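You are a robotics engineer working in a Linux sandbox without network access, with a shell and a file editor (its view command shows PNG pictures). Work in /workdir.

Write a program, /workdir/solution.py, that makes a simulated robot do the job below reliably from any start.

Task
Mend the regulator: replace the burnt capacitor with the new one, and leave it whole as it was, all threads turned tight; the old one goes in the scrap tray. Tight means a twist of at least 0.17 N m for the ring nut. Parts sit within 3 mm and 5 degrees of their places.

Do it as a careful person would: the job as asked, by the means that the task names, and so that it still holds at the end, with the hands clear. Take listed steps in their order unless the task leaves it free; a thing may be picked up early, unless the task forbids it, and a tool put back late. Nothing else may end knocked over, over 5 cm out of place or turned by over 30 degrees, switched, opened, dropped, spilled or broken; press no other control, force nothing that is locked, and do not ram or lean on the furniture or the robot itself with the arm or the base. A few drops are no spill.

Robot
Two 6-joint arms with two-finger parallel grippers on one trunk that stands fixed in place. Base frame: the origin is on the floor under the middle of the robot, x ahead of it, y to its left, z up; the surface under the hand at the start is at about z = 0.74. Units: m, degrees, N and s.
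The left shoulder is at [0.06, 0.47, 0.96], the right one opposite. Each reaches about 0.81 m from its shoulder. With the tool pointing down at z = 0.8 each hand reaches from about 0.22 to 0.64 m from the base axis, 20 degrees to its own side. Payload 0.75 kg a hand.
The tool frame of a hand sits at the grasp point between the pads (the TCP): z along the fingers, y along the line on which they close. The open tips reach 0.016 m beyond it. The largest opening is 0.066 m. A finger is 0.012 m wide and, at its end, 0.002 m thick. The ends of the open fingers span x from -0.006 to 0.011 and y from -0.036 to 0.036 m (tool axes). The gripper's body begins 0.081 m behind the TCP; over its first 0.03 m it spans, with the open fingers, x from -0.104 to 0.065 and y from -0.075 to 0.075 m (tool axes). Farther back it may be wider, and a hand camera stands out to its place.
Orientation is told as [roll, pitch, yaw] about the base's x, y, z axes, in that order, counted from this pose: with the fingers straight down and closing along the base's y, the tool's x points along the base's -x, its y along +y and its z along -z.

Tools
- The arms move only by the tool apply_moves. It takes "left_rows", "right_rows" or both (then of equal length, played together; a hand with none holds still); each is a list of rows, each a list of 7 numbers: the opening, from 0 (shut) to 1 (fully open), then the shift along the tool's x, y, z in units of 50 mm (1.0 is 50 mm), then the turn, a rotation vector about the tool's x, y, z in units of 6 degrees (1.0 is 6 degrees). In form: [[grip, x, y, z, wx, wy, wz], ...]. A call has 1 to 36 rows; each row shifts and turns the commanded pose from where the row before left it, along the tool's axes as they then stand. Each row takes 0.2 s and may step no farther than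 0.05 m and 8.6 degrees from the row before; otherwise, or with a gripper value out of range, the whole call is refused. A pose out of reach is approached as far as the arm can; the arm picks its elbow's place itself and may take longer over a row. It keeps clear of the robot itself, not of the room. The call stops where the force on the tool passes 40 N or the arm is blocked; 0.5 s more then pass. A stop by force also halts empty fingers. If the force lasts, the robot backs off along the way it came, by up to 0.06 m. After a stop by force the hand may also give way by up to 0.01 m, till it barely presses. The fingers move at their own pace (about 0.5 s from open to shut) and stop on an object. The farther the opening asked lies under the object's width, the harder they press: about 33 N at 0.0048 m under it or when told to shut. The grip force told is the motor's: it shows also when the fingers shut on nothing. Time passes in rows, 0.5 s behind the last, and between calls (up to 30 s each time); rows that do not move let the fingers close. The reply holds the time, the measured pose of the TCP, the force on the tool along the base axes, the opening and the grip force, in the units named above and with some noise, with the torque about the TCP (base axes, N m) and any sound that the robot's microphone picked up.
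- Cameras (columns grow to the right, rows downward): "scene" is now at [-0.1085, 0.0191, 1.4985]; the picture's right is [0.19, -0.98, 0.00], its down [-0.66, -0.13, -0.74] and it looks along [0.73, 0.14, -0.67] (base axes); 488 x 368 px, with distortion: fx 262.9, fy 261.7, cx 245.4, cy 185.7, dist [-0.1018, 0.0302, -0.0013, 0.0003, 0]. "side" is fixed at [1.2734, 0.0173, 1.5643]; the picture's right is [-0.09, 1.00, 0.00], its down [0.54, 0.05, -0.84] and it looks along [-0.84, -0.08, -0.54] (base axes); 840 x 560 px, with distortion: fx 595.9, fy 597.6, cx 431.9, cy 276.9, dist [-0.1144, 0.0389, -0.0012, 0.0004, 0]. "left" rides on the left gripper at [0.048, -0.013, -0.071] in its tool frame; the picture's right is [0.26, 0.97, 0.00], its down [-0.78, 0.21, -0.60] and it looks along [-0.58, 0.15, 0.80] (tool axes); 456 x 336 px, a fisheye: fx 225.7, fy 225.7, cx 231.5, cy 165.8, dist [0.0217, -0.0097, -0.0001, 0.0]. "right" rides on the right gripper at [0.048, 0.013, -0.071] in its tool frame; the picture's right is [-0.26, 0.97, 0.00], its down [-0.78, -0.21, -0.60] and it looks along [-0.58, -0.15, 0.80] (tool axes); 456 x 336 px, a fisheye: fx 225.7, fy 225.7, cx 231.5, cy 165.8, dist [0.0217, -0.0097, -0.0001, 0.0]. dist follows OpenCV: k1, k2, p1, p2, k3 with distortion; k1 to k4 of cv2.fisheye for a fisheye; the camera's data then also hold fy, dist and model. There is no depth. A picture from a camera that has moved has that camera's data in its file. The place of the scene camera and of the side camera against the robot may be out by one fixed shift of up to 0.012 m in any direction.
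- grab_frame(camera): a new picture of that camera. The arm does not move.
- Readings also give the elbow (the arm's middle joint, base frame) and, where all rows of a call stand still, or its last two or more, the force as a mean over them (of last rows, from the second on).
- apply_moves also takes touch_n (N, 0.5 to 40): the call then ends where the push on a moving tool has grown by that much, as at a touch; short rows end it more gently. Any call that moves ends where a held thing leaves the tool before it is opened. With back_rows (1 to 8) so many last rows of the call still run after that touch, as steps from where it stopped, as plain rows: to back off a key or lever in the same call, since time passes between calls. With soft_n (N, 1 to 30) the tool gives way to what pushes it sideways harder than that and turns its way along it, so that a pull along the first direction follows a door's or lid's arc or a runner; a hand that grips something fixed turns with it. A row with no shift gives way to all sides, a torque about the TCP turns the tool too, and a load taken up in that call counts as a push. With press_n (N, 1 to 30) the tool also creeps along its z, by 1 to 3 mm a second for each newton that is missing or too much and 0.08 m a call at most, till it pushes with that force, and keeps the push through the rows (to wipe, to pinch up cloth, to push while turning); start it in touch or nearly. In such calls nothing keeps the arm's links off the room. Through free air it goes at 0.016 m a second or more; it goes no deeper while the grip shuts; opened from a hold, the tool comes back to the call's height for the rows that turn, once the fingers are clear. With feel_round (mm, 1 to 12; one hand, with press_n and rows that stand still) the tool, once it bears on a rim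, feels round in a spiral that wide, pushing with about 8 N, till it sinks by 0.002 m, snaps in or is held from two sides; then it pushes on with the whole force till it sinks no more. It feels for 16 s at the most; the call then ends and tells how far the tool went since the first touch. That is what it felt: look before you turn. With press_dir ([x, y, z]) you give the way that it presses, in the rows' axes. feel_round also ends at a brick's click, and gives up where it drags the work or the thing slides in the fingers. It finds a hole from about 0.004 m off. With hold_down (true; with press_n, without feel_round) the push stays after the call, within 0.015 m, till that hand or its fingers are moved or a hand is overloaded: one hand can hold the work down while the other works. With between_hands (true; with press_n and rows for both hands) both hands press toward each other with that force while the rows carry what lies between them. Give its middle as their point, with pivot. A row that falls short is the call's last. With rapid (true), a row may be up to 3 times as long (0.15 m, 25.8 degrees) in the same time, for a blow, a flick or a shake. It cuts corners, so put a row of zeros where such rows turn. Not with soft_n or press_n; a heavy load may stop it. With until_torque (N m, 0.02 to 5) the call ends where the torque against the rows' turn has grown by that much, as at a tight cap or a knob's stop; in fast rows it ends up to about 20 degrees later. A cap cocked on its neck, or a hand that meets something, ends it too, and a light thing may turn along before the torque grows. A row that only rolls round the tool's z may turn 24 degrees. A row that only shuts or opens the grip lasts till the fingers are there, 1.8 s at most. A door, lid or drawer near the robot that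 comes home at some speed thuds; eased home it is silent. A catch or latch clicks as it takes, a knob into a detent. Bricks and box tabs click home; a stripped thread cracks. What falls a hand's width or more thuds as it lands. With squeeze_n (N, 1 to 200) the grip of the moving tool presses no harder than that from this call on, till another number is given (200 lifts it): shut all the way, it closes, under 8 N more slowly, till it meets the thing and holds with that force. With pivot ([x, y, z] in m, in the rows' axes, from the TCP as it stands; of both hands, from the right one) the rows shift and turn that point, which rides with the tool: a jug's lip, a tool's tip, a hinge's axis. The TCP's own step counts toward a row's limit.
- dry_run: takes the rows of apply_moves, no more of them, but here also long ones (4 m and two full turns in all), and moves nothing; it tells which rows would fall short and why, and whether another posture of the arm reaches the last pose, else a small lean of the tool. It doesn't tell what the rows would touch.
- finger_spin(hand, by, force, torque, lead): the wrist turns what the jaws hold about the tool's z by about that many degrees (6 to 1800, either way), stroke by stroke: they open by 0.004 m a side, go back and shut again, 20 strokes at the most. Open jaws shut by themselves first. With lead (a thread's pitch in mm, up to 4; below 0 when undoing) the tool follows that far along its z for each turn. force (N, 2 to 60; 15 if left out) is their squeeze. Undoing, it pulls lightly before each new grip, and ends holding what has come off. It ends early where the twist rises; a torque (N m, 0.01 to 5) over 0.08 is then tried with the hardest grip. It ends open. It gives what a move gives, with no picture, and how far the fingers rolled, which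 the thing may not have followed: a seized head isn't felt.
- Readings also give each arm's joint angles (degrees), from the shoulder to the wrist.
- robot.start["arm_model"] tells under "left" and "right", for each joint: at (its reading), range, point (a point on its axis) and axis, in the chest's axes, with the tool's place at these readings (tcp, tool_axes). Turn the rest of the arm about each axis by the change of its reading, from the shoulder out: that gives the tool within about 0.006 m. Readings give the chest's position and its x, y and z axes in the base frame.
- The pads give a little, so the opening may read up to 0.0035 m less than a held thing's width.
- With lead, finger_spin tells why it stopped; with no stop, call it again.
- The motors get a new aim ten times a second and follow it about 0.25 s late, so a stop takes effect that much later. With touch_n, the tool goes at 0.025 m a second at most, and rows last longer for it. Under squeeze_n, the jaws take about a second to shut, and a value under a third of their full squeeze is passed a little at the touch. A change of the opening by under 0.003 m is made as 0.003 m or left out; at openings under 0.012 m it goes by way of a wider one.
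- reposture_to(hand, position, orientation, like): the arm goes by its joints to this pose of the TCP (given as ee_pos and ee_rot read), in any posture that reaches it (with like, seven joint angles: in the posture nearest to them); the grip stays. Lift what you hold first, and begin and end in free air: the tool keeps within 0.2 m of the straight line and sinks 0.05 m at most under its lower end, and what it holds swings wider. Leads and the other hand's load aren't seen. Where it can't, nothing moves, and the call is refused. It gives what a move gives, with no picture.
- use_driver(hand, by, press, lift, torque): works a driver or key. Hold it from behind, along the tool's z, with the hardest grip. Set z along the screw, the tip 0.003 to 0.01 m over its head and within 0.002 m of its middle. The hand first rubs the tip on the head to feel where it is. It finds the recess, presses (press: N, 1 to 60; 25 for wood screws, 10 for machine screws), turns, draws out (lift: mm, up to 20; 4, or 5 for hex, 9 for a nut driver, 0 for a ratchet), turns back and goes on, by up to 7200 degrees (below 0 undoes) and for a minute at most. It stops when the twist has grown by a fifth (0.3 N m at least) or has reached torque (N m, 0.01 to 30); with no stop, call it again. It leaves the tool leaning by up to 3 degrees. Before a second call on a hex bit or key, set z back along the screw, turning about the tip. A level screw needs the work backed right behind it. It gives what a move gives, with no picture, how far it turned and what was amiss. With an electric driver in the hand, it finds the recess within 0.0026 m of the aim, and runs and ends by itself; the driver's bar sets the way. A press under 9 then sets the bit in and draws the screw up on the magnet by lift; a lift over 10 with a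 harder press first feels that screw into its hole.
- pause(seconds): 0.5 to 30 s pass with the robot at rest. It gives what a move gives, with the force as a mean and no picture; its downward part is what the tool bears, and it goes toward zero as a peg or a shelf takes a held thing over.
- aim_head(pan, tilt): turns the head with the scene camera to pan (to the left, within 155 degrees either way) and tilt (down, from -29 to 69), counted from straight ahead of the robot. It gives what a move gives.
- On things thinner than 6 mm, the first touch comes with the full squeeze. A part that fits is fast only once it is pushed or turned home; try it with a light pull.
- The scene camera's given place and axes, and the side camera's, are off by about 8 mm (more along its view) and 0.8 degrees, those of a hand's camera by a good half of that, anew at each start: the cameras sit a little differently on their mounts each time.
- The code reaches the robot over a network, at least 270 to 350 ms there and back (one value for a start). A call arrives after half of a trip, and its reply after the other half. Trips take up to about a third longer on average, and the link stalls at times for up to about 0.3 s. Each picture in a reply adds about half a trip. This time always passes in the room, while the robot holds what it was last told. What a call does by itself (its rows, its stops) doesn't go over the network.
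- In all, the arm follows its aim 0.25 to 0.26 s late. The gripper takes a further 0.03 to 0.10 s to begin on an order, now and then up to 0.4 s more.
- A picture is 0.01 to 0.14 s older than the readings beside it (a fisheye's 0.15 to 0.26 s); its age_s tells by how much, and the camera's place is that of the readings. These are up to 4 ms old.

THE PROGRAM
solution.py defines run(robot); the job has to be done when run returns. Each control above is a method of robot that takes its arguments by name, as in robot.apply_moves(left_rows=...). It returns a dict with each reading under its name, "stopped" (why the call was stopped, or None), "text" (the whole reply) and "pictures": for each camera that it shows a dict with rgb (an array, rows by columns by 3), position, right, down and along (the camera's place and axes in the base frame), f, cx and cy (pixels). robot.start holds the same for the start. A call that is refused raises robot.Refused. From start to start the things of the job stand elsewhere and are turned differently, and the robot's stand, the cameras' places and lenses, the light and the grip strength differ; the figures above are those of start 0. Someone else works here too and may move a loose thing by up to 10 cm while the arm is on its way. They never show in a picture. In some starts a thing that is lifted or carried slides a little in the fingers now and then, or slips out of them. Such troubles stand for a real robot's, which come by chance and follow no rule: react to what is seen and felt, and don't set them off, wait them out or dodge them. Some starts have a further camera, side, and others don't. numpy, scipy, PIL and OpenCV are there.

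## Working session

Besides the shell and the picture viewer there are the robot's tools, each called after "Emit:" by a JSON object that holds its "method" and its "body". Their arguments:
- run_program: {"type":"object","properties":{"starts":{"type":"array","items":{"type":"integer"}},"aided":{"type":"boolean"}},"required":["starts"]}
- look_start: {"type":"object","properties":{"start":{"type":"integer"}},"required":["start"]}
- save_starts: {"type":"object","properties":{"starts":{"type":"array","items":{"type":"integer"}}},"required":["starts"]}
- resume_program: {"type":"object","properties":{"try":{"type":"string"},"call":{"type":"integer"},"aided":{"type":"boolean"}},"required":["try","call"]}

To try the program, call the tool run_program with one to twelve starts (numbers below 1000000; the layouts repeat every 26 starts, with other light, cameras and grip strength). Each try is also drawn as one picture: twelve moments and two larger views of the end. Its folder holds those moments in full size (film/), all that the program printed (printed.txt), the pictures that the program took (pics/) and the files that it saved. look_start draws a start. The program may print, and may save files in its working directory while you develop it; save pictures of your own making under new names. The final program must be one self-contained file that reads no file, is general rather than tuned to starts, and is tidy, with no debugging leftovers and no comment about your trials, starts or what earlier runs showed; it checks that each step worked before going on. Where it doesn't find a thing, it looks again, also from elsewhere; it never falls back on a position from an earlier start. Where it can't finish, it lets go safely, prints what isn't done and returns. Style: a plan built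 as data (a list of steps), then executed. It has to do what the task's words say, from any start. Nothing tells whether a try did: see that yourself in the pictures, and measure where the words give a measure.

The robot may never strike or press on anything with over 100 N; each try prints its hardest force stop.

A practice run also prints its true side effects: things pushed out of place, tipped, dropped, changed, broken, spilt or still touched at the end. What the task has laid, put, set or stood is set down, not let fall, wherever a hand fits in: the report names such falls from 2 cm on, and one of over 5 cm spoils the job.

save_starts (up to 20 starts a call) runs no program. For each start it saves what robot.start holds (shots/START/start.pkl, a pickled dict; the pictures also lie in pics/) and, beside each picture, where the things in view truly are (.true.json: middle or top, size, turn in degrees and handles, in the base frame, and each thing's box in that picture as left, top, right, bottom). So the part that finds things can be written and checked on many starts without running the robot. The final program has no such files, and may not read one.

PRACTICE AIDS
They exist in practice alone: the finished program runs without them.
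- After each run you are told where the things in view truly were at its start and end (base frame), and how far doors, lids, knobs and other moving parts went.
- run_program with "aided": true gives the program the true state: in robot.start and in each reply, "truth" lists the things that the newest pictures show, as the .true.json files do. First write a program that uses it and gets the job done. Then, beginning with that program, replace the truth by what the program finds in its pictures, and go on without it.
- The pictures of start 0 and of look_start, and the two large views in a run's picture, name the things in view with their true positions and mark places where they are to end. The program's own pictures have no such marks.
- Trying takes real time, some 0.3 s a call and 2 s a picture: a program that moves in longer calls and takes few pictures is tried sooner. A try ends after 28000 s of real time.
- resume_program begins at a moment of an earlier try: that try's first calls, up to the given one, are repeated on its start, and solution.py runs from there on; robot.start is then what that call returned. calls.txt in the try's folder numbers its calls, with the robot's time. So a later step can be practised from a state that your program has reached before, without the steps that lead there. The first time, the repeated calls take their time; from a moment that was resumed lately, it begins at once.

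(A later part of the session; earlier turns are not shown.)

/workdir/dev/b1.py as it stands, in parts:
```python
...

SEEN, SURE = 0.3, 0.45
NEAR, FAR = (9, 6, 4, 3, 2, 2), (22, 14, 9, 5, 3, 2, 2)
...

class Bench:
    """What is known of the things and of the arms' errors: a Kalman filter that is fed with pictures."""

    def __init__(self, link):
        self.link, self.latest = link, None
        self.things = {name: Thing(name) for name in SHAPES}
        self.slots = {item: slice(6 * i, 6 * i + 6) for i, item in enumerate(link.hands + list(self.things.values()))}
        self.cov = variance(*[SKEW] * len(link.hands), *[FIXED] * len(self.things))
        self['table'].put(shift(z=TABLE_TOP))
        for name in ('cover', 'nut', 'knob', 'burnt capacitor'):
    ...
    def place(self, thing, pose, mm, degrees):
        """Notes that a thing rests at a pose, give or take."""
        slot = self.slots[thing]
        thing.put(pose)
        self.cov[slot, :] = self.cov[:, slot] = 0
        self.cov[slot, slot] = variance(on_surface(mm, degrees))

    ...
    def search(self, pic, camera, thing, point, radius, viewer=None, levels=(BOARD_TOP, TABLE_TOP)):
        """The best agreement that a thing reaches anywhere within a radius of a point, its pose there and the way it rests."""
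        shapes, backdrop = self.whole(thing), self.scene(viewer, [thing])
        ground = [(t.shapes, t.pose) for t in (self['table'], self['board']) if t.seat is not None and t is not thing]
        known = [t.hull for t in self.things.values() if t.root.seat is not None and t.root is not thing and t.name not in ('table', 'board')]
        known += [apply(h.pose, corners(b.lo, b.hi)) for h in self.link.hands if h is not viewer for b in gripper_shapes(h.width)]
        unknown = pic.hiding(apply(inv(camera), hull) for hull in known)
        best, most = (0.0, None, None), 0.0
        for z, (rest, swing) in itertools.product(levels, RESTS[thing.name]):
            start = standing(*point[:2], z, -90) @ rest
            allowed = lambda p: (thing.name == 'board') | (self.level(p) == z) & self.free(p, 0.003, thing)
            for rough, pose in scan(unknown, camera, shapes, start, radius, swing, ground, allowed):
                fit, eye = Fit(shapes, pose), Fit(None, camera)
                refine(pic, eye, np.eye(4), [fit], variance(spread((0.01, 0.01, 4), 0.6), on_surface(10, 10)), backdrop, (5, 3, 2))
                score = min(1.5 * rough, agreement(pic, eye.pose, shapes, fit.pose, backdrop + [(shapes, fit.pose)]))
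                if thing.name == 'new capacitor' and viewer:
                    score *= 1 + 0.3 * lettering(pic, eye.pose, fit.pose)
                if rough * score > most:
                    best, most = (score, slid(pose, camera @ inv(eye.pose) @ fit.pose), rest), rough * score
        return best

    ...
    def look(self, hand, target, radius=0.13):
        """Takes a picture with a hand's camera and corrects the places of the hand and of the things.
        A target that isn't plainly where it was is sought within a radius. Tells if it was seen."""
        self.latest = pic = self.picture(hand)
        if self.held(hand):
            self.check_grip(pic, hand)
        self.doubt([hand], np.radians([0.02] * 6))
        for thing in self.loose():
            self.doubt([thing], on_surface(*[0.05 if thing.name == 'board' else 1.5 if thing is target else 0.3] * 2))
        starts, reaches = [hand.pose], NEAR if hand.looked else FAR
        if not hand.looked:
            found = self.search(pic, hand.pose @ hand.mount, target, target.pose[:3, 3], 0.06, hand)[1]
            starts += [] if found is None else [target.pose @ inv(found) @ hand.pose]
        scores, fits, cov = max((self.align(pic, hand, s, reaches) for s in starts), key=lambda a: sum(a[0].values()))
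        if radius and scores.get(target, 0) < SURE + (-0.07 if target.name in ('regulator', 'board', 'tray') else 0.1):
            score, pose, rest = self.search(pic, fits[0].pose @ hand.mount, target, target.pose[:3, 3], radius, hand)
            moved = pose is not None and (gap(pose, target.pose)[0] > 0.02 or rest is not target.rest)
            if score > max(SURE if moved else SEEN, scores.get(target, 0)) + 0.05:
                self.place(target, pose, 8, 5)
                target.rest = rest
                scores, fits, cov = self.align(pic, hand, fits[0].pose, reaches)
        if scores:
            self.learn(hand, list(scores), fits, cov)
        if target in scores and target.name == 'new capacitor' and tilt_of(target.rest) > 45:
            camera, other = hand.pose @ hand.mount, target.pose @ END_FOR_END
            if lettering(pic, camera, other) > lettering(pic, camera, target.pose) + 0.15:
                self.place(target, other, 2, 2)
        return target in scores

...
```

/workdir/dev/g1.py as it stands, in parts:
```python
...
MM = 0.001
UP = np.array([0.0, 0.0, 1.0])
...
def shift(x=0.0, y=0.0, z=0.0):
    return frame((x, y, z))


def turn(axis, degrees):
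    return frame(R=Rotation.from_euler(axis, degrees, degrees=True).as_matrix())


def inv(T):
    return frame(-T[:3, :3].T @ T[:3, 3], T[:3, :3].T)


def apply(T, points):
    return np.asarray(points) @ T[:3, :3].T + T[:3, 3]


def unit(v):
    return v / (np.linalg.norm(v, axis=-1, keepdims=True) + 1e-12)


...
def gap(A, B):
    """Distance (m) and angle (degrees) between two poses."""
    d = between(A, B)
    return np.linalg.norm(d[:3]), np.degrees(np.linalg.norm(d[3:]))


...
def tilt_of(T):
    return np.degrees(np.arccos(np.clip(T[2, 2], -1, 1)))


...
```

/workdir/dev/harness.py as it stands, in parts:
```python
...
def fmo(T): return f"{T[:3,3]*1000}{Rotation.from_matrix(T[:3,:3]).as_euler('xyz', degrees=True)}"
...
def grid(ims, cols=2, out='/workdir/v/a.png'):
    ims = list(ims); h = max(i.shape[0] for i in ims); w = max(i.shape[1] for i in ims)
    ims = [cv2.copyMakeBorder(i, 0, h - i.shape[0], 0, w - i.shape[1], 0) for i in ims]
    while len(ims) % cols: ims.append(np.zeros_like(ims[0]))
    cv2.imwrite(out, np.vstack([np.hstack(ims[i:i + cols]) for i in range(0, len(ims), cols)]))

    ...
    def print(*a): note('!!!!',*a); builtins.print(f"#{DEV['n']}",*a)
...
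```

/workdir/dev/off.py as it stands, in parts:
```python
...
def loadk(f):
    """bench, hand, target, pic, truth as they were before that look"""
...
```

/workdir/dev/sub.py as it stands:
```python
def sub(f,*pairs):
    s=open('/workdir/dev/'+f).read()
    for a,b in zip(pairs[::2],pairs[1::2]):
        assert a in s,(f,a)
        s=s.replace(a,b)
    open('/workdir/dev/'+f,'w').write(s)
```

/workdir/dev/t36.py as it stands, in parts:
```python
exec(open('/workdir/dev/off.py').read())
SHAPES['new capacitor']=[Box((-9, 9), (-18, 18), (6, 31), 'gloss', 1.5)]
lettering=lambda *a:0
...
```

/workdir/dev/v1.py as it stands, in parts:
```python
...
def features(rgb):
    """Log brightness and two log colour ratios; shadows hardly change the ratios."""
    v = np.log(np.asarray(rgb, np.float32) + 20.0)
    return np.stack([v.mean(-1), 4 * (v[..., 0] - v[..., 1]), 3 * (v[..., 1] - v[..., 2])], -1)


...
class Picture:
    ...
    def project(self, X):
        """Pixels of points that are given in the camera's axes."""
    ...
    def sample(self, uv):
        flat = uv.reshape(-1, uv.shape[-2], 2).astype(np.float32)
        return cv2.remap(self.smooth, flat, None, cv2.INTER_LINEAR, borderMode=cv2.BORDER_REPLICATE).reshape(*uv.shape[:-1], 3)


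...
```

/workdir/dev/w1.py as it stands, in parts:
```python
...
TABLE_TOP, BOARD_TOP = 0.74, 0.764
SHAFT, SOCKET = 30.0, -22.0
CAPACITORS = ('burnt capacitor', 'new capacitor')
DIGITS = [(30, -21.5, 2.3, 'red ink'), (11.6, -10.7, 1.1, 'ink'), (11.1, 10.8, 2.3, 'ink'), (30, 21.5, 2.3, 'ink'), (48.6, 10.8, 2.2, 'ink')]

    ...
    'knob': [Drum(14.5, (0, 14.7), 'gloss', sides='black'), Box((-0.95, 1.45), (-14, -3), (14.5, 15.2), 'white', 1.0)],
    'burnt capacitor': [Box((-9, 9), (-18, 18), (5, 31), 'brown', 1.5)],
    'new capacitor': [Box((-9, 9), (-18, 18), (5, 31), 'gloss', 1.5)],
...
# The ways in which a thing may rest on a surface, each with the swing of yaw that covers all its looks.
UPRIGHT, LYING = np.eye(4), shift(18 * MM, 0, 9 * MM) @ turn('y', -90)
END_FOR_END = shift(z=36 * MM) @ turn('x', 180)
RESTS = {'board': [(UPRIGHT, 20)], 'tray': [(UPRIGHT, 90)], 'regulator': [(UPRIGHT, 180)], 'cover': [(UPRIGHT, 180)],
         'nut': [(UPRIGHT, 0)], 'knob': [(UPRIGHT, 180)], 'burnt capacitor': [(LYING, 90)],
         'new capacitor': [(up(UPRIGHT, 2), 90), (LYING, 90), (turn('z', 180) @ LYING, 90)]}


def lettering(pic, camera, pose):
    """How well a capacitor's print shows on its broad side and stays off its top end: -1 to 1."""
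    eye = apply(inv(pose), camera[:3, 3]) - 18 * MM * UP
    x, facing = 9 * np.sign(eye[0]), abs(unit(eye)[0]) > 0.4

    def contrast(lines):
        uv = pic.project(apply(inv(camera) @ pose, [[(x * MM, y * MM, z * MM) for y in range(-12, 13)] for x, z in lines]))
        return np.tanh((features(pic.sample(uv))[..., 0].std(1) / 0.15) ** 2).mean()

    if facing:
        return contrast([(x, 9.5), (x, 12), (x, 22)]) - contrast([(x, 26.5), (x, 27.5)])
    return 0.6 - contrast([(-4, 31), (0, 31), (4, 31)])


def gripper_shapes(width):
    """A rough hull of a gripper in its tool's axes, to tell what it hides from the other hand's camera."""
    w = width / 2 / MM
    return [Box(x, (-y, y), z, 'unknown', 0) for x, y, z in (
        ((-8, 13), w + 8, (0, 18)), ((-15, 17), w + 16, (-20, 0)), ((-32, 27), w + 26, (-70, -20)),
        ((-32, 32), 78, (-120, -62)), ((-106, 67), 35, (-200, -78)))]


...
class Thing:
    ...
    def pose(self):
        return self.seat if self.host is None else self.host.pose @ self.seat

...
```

```bash
cd /workdir; ls runs | tail -30; ls runs/031_start5 | head -20; cat runs/031_start5/printed.txt | tail -20; python - <<'E'
import pickle
d=pickle.load(open('/workdir/runs/031_start5/k_244.pkl','rb'))
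for t in d[6]: print(t)
E
```

```text
024_start0
025_start0
026_start0
027_start0
028_start1
028_start2
028_start6
029_start1
029_start2
029_start8
030_start0
030_start10
030_start11
030_start3
030_start4
030_start6
030_start7
030_start8
031_start12
031_start13
031_start14
031_start15
031_start16
031_start17
031_start18
031_start19
031_start20
031_start21
031_start5
031_start9
calls.txt
ck_006_survey.pkl
ck_024_bring.pkl
ck_045_removeknob.pkl
ck_190_removenut.pkl
ck_211_removecove.pkl
ck_235_removeburn.pkl
ck_239_trouble.pkl
ck_283_trouble.pkl
ck_294_trouble.pkl
ck_310_trouble.pkl
ck_322_trouble.pkl
ck_338_trouble.pkl
ck_354_refitnew .pkl
ck_362_trouble.pkl
ck_370_trouble.pkl
ck_378_let_go.pkl
dbg.txt
film
film.png
#239 refit new capacitor: the new capacitor has been moved
#283 refit new capacitor: the new capacitor does not go home
#294 refit new capacitor: the new capacitor does not go home
#310 refit new capacitor: the new capacitor does not go home
#322 refit new capacitor: the new capacitor does not go home
#338 refit new capacitor: the new capacitor does not go home
#354 refit new capacitor: the new capacitor does not go home
#362 let_go: the new capacitor did not come down where it should
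#370 let_go: the new capacitor did not come down where it should
#378 let_go: the new capacitor did not come down where it should
#378 Not done: refit new capacitor, refit cover, refit nut, refit knob, replace, withdraw
{'name': 'regulator cover', 'centre': [0.305, -0.297, 0.755], 'size': [0.12, 0.058, 0.031], 'yaw': -92.0, 'tilt': 0, 'foot_top_z': [0.74, 0.771]}
{'name': 'new capacitor', 'centre': [0.493, 0.108, 0.773], 'size': [0.018, 0.036, 0.031], 'yaw': -34.0, 'tilt': 90, 'foot_top_z': [0.764, 0.782]}
{'name': 'ring nut', 'centre': [0.301, -0.195, 0.744], 'size': [0.025, 0.025, 0.009], 'yaw': -55.0, 'tilt': 0, 'foot_top_z': [0.74, 0.749]}
{'name': 'speed knob', 'centre': [0.3, -0.143, 0.748], 'size': [0.03, 0.03, 0.016], 'yaw': -91.0, 'tilt': 0, 'foot_top_z': [0.74, 0.756]}
{'name': 'burnt capacitor', 'centre': [0.488, -0.066, 0.777], 'size': [0.018, 0.036, 0.031], 'yaw': -123.0, 'tilt': 90, 'foot_top_z': [0.768, 0.786]}
{'name': 'scrap tray', 'top': [0.492, -0.07, 0.768], 'size': [0.104, 0.084], 'yaw': -90.0}
{'name': 'brown job board', 'centre': [0.577, 0.165, 0.755], 'size': [0.6, 0.32, 0.031], 'yaw': -90.0, 'tilt': 0, 'foot_top_z': [0.74, 0.771]}
{'name': 'scrap tray', 'centre': [0.492, -0.07, 0.776], 'size': [0.11, 0.09, 0.025], 'yaw': -90.0, 'tilt': 0, 'foot_top_z': [0.764, 0.789]}
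{'name': 'regulator base', 'centre': [0.314, -0.03, 0.771], 'size': [0.12, 0.058, 0.062], 'yaw': -97.0, 'tilt': 0, 'foot_top_z': [0.74, 0.802]}
{'name': 'leaflet', 'centre': [0.85, 0.159, 0.873], 'size': [0.42, 0.193, 0.265], 'yaw': -90.0, 'tilt': 0, 'foot_top_z': [0.74, 1.005]}
```

```bash
cd /workdir/dev; mkdir -p bak031; cp g1.py v1.py f1.py m1.py w1.py b1.py j1.py harness.py bak031/; cat > e10.py <<'E'
from sub import sub
import re
s=open('/workdir/dev/w1.py').read()
a=s.index('def lettering'); b=s.index('def gripper_shapes')
s=s[:a]+'''# The print on a capacitor's broad sides, a character to the millimetre. It tells which end of a lying capacitor is its top.
PRINT = """
..####....####.........#####..
...####...###.....#..#.###....
....###...####....#..#####....
...###....#####...##.#######..
..###.......###...########....
..####.##.####....#######.....
...###.....###.....###........
..............................
..............................
..............................
.....##..###..####...##...#...
.....#######..####...##..##...
....########.##..#....##.##...
...#####.######..#....####....
...######..#######.....###....
....#########.####.....###....
.........###...##.......#.....
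"""


def read_print(pic, camera, pose):
    """Seeks the print on a capacitor that lies near a pose, either way round. Gives its likeness and the capacitor's pose by it."""
    marks = np.pad([[c == '#' for c in text] for text in PRINT.split()], ((2, 1), (0, 0))).astype(np.float32)
    marks = cv2.GaussianBlur(cv2.resize(marks, None, fx=2, fy=2), (0, 0), 1.2)
    z, y = np.mgrid[19.75:-20:-0.5, -24.75:25:0.5]
    face, found = np.stack([9 + 0 * y, y, z], -1) * MM, []
    for yaw in np.add.outer((0, 180), range(-9, 10, 3)).flat:
        middle = pose @ shift(z=BELLY) @ turn('x', yaw)
        uv = pic.project(apply(inv(camera) @ middle, face))
        shade = features(pic.sample(uv))[..., 0]
        likeness = cv2.matchTemplate(shade, marks, cv2.TM_CCOEFF_NORMED)
        v, u = np.unravel_index(likeness.argmax(), likeness.shape)
        found.append((likeness.max(), middle @ shift(0, (u - 20) * MM / 2, (20 - v) * MM / 2 - BELLY)))
    return max(found, key=lambda f: f[0])


'''+s[b:]
open('/workdir/dev/w1.py','w').write(s)
sub('w1.py',"(-18, 18), (5, 31)","(-18, 18), (6, 31)",
"SHAFT, SOCKET = 30.0, -22.0\nCAPACITORS = ('burnt capacitor', 'new capacitor')\n","SHAFT, SOCKET = 30.0, -22.0\nBELLY = 18.5 * MM\n",
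"shift(18 * MM, 0, 9 * MM) @ turn('y', -90)\nEND_FOR_END = shift(z=36 * MM) @ turn('x', 180)\n","shift(BELLY, 0, 9 * MM) @ turn('y', -90)\n",
"(LYING, 90), (turn('z', 180) @ LYING, 90)]}","(LYING, 90)]}")
E
python e10.py; grep -n CAPACITORS *1.py; cat > t37.py <<'E'
exec(open('/workdir/dev/off.py').read())
import glob
fs=[f'../runs/031_start5/k_{n}.pkl' for n in (239,242,244,258,260)]+[f'../runs/031_start15/k_{n}.pkl' for n in (244,248,250,262,264)]+[f'../runs/031_start20/k_{n}.pkl' for n in (248,251,253)]+sorted(glob.glob('../runs/028_start2/k_2[12]?.pkl'))
for f in fs:
    d=pickle.load(open(f,'rb'))
    if d[2]!='new capacitor': continue
    b,hand,target,pic,tp=loadk(f)
    t=[x for x in d[6] if x['name']=='new capacitor']
    print(f,d[1],t and (t[0]['centre'],t[0]['yaw'],t[0]['tilt']),'believed',fmo(target.pose@inv(target.rest)),tilt_of(target.rest))
    if tilt_of(target.rest)>45:
        s,p=read_print(pic,hand.pose@hand.mount,target.pose); print('    ',round(s,2),fmo(p@inv(LYING)), 'facing',unit(apply(inv(target.pose)@hand.pose@hand.mount,[0,0,0])-BELLY*UP))
E
python t37.py
```

```text
../runs/031_start5/k_239.pkl left ([0.493, 0.108, 0.773], -34.0, 90) believed [473.3  25.3 764. ][ -0.    0.  -87.9] 0.0
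../runs/031_start5/k_242.pkl left ([0.493, 0.108, 0.773], -34.0, 90) believed [493.9 112.  764. ][ -0.   -0.  147.9] 89.99999999999999
     0.93 [493.5 108.7 764. ][ -0.   -0.  147.9] facing [1.  0.  0.2]
../runs/031_start5/k_244.pkl left ([0.493, 0.108, 0.773], -34.0, 90) believed [492.5 109.8 764. ][ -0.    0.  148.3] 89.99999999999999
     0.85 [491.9 108.9 764. ][ -0.    0.  148.3] facing [1.  0.1 0.1]
../runs/031_start5/k_258.pkl left ([0.513, 0.1, 0.773], -57.0, 90) believed [509.5 100.6 764. ][  0.    0.  119.9] 89.99999999999999
     0.83 [515.6  96.  764. ][  0.   -0.  119.9] facing [ 0.4 -0.1  0.9]
../runs/031_start5/k_260.pkl left ([0.513, 0.1, 0.773], -57.0, 90) believed [512.   98.8 764. ][  0.    0.  119.5] 89.99999999999999
     0.8 [512.5  97.9 764. ][  0.    0.  119.5] facing [ 0.3 -0.1  0.9]
../runs/031_start15/k_244.pkl right ([0.485, 0.069, 0.773], -90.0, 90) believed [477.1 -21.7 764. ][  0.    0.  -89.9] 0.0
../runs/031_start15/k_248.pkl left ([0.485, 0.069, 0.773], -90.0, 90) believed [485.2  75.1 764. ][ -0.    0.  -88.2] 89.99999999999999
     0.93 [484.2  74.  764. ][ -0.    0.  -88.2] facing [ 0.9 -0.1  0.3]
../runs/031_start15/k_250.pkl left ([0.485, 0.069, 0.773], -90.0, 90) believed [485.3  74.9 764. ][  0.    0.  -87.7] 89.99999999999999
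     0.91 [484.3  75.8 764. ][  0.    0.  -87.7] facing [ 0.9 -0.2  0.4]
../runs/031_start15/k_262.pkl left ([0.488, 0.092, 0.773], 61.0, 90) believed [486.1  93.9 764. ][ 0.  0. 60.] 89.99999999999999
     0.86 [486.7  91.9 764. ][ 0. -0. 60.] facing [ 0.5 -0.2  0.9]
../runs/031_start15/k_264.pkl left ([0.488, 0.092, 0.773], 61.0, 90) believed [486.1  92.8 764. ][-0.   0.  59.3] 89.99999999999999
     0.87 [485.9  90.6 764. ][-0.   0.  59.3] facing [ 0.4 -0.2  0.9]
../runs/031_start20/k_248.pkl right ([0.421, 0.047, 0.773], 88.0, 90) believed [433.8 -25.3 764. ][  0.    0.  -90.5] 0.0
../runs/031_start20/k_251.pkl right ([0.421, 0.047, 0.773], 88.0, 90) believed [428.7  50.  764. ][ -0.    0.  -92.5] 89.99999999999999
     0.89 [428.3  51.  764. ][ -0.    0.  -92.5] facing [0.5 0.1 0.9]
../runs/031_start20/k_253.pkl right ([0.421, 0.047, 0.773], 88.0, 90) believed [428.9  51.  764. ][ -0.    0.  -92.7] 89.99999999999999
     0.8 [428.5  52.  764. ][ -0.    0.  -92.7] facing [0.4 0.1 0.9]
../runs/028_start2/k_212.pkl left ([0.477, 0.025, 0.781], -90.0, 0) believed [484.6  18.3 766. ][  0.    0.  -88.6] 0.0
../runs/028_start2/k_214.pkl left ([0.472, 0.117, 0.773], 78.0, 90) believed [474.5  21.1 766. ][  0.    0.  -91.1] 0.0
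../runs/028_start2/k_216.pkl left ([0.472, 0.117, 0.773], 78.0, 90) believed [470.3 109.3 766. ][   0.     0.  -105.7] 0.0
../runs/028_start2/k_218.pkl left ([0.472, 0.117, 0.773], 78.0, 90) believed [470.3 109.3 766. ][   0.     0.  -105.7] 0.0
../runs/028_start2/k_220.pkl left ([0.472, 0.117, 0.773], 78.0, 90) believed [471.2 108.7 766. ][   0.     0.  -105.3] 0.0
../runs/028_start2/k_222.pkl left ([0.472, 0.117, 0.773], 78.0, 90) believed [469.9 115.4 766. ][   0.     0.  -104.9] 0.0
```

```bash
cd /workdir/dev; cat > t37.py <<'E'
exec(open('/workdir/dev/off.py').read())
import glob
fs=[f'../runs/031_start5/k_{n}.pkl' for n in (242,244,258,260)]+[f'../runs/031_start15/k_{n}.pkl' for n in (248,250,262,264)]+[f'../runs/031_start20/k_{n}.pkl' for n in (251,253)]
ims=[]
for f in fs:
    d=pickle.load(open(f,'rb'))
    if d[2]!='new capacitor': continue
    b,hand,target,pic,tp=loadk(f)
    cam=hand.pose@hand.mount
    s,p=read_print(pic,cam,target.pose); print(f,round(s,2),'believed z',target.pose[:3,2],'found z',p[:3,2],'x',p[:3,0])
    g=np.mgrid[46:-12:-0.25,-25:25:0.25]; P=np.stack([9+0*g[0],g[1],g[0]],-1)*MM
    im=pic.sample(pic.project(apply(inv(cam)@p,P))); ims.append(((im[...,::-1]/255)**0.6*255).astype(np.uint8))
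grid(ims,5)
E
python t37.py
```

```text
../runs/031_start5/k_242.pkl 0.93 believed z [-0.8  0.5  0. ] found z [ 0.8 -0.5 -0. ] x [ 0. -0.  1.]
../runs/031_start5/k_244.pkl 0.85 believed z [-0.9  0.5 -0. ] found z [ 0.9 -0.5  0. ] x [-0.  0.  1.]
../runs/031_start5/k_258.pkl 0.83 believed z [-0.5  0.9  0. ] found z [ 0.5 -0.9 -0. ] x [ 0. -0.  1.]
../runs/031_start5/k_260.pkl 0.8 believed z [-0.5  0.9 -0. ] found z [ 0.5 -0.9  0. ] x [0. 0. 1.]
../runs/031_start15/k_248.pkl 0.93 believed z [ 0. -1. -0.] found z [-0.  1.  0.] x [ 0. -0.  1.]
../runs/031_start15/k_250.pkl 0.91 believed z [ 0. -1. -0.] found z [-0.  1.  0.] x [-0. -0.  1.]
../runs/031_start15/k_262.pkl 0.86 believed z [0.5 0.9 0. ] found z [-0.5 -0.9 -0. ] x [-0. -0.  1.]
../runs/031_start15/k_264.pkl 0.87 believed z [ 0.5  0.9 -0. ] found z [-0.5 -0.9  0. ] x [0. 0. 1.]
../runs/031_start20/k_251.pkl 0.89 believed z [-0. -1. -0.] found z [0. 1. 0.] x [ 0. -0.  1.]
../runs/031_start20/k_253.pkl 0.8 believed z [-0. -1. -0.] found z [0. 1. 0.] x [ 0. -0.  1.]
```

View /workdir/v/a.png

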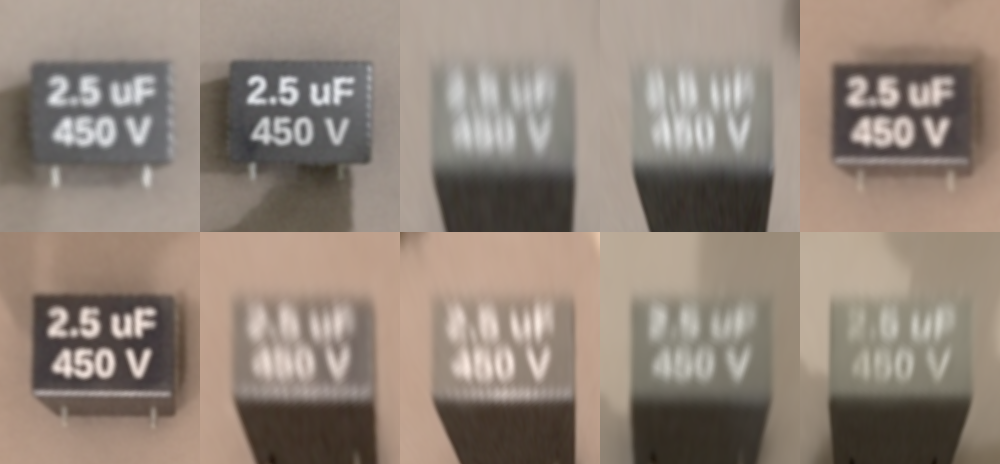

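```bash
cd /workdir/dev; cat > e11.py <<'E'
from sub import sub
sub('b1.py',
"""                if thing.name == 'new capacitor' and viewer:
                    score *= 1 + 0.3 * lettering(pic, eye.pose, fit.pose)
""","""                if viewer and printed(thing, rest):
                    likeness, fit.pose = read_print(pic, eye.pose, fit.pose)
                    score = likeness * (likeness > LEGIBLE)
""",
"""        if target in scores and target.name == 'new capacitor' and tilt_of(target.rest) > 45:
            camera, other = hand.pose @ hand.mount, target.pose @ END_FOR_END
            if lettering(pic, camera, other) > lettering(pic, camera, target.pose) + 0.15:
                self.place(target, other, 2, 2)
""","""        if target in scores and printed(target, target.rest):
            likeness, pose = read_print(pic, hand.pose @ hand.mount, target.pose)
            if likeness > LEGIBLE and gap(pose, target.pose)[0] > 0.004:
                self.place(target, pose, 3, 3)
""",
"SEEN, SURE = 0.3, 0.45","SEEN, SURE, LEGIBLE = 0.3, 0.45, 0.6",
"""class Bench:
""","""def printed(thing, rest):
    \"\"\"Whether a thing that rests in this way shows the new capacitor's print on top.\"\"\"
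    return thing.name == 'new capacitor' and tilt_of(rest) > 45


class Bench:
""")
E
python e11.py; cat > t38.py <<'E'
exec(open('/workdir/dev/off.py').read())
import glob,re
# search for the lying capacitor, from the first pictures after it was moved and all later ones
fs=[f'../runs/031_start5/k_{n}.pkl' for n in (239,242,244,258,260)]+[f'../runs/031_start15/k_{n}.pkl' for n in (244,248,250,262,264)]+[f'../runs/031_start20/k_{n}.pkl' for n in (248,251,253)]+sorted(glob.glob('../runs/028_start2/k_21[468].pkl'))+sorted(glob.glob('../runs/028_start2/k_22[02].pkl'))
for f in fs:
    d=pickle.load(open(f,'rb'))
    b,hand,target,pic,tp=loadk(f)
    t=[x for x in d[6] if x['name']=='new capacitor']
    t0=time.time(); s,p,rest=b.search(pic,hand.pose@hand.mount,target,target.pose[:3,3],0.13,hand)
    ok=b.look(hand,target)
    print(f[8:],d[1],t and (t[0]['centre'],t[0]['yaw'],t[0]['tilt']),'search',round(s,2),p is not None and (fmo(p@inv(rest)),round(tilt_of(rest))),'look',ok,fmo(target.pose@inv(target.rest)),round(tilt_of(target.rest)),target.pose[:3,2],f'{time.time()-t0:.0f}s')
E
python t38.py
```

```text
031_start5/k_239.pkl left ([0.493, 0.108, 0.773], -34.0, 90) search 0.93 ('[490.8 105.7 764. ][  0.    0.  148.1]', 90) look True [492.4 109.7 764. ][ -0.    0.  148.2] 90 [ 0.8 -0.5  0. ] 7s
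031_start5/k_242.pkl left ([0.493, 0.108, 0.773], -34.0, 90) search 0.92 ('[493.8 108.  764. ][  0.    0.  147.6]', 90) look True [491.8 108.4 764. ][  0.   -0.  -32.3] 90 [ 0.8 -0.5  0. ] 5s
031_start5/k_244.pkl left ([0.493, 0.108, 0.773], -34.0, 90) search 0.85 ('[492.1 108.9 764. ][  0.    0.  147.3]', 90) look True [491.8 109.6 764. ][  0.   -0.  -32.1] 90 [ 0.8 -0.5  0. ] 11s
031_start5/k_258.pkl left ([0.513, 0.1, 0.773], -57.0, 90) search 0.83 ('[514.8  96.9 764. ][  0.    0.  119.9]', 90) look True [512.3  99.  764. ][ -0.   -0.  -60.4] 90 [ 0.5 -0.9  0. ] 4s
031_start5/k_260.pkl left ([0.513, 0.1, 0.773], -57.0, 90) search 0.79 ('[513.2  96.9 764. ][  0.    0.  120.3]', 90) look True [513.4  98.  764. ][  0.    0.  -60.1] 90 [ 0.5 -0.9 -0. ] 9s
031_start15/k_244.pkl right ([0.485, 0.069, 0.773], -90.0, 90) search 0.8 ('[485.6  71.7 764. ][  0.   0. -87.]', 0) look True [486.6  65.7 764. ][ -0.   0. -88.] 0 [ 0. -0.  1.] 7s
031_start15/k_248.pkl left ([0.485, 0.069, 0.773], -90.0, 90) search 0.91 ('[483.2  75.1 764. ][  0.    0.  -88.2]', 90) look True [484.4  74.7 764. ][-0.  -0.  92.3] 90 [-0.  1.  0.] 6s
031_start15/k_250.pkl left ([0.485, 0.069, 0.773], -90.0, 90) search 0.91 ('[484.3  76.3 764. ][  0.    0.  -87.7]', 90) look True [484.8  75.4 764. ][-0.  -0.  92.2] 90 [-0.  1.  0.] 12s
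031_start15/k_262.pkl left ([0.488, 0.092, 0.773], 61.0, 90) search 0.85 ('[486.3  90.1 764. ][ 0.   0.  59.5]', 90) look True [486.8  92.4 764. ][   0.    -0.  -120.5] 90 [-0.5 -0.9  0. ] 4s
031_start15/k_264.pkl left ([0.488, 0.092, 0.773], 61.0, 90) search 0.86 ('[485.9  90.9 764. ][ 0.   0.  59.5]', 90) look True [486.6  92.5 764. ][  -0.    -0.  -120.6] 90 [-0.5 -0.9  0. ] 8s
031_start20/k_248.pkl right ([0.421, 0.047, 0.773], 88.0, 90) search 0.91 ('[427.4  51.6 764. ][  0.    0.  -92.9]', 90) look True [428.6  50.2 764. ][ -0.    0.  -92.7] 90 [0. 1. 0.] 6s
031_start20/k_251.pkl right ([0.421, 0.047, 0.773], 88.0, 90) search 0.87 ('[428.3  52.3 764. ][  0.   0. -93.]', 90) look True [428.3  51.  764. ][ 0.  -0.  87.3] 90 [0. 1. 0.] 5s
031_start20/k_253.pkl right ([0.421, 0.047, 0.773], 88.0, 90) search 0.79 ('[428.6  51.3 764. ][  0.    0.  -93.4]', 90) look True [428.3  50.7 764. ][ 0.   0.  86.9] 90 [ 0.1  1.  -0. ] 10s
028_start2/k_214.pkl left ([0.472, 0.117, 0.773], 78.0, 90) search 0.89 ('[470.5 118.3 764. ][   0.     0.  -103.8]', 90) look True [471.1 116.6 764. ][  -0.     0.  -104.3] 90 [0.2 1.  0. ] 14s
028_start2/k_216.pkl left ([0.472, 0.117, 0.773], 78.0, 90) search 0.94 ('[469.8 116.6 764. ][   0.     0.  -104.5]', 90) look True [470.7 117.  764. ][   0.    -0.  -104.6] 90 [ 0.3  1.  -0. ] 8s
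028_start2/k_218.pkl left ([0.472, 0.117, 0.773], 78.0, 90) search 0.92 ('[470.  116.5 764. ][   0.     0.  -104.8]', 90) look True [471.  116.5 764. ][   0.    -0.  -104.6] 90 [ 0.3  1.  -0. ] 5s
028_start2/k_220.pkl left ([0.472, 0.117, 0.773], 78.0, 90) search 0.94 ('[469.9 116.5 764. ][   0.     0.  -104.9]', 90) look True [470.9 117.1 764. ][   0.    -0.  -104.8] 90 [ 0.3  1.  -0. ] 9s
028_start2/k_222.pkl left ([0.472, 0.117, 0.773], 78.0, 90) search 0.92 ('[469.9 116.  764. ][   0.     0.  -104.6]', 90) look True [471.1 116.6 764. ][   0.    -0.  -104.7] 90 [ 0.3  1.  -0. ] 17s
```

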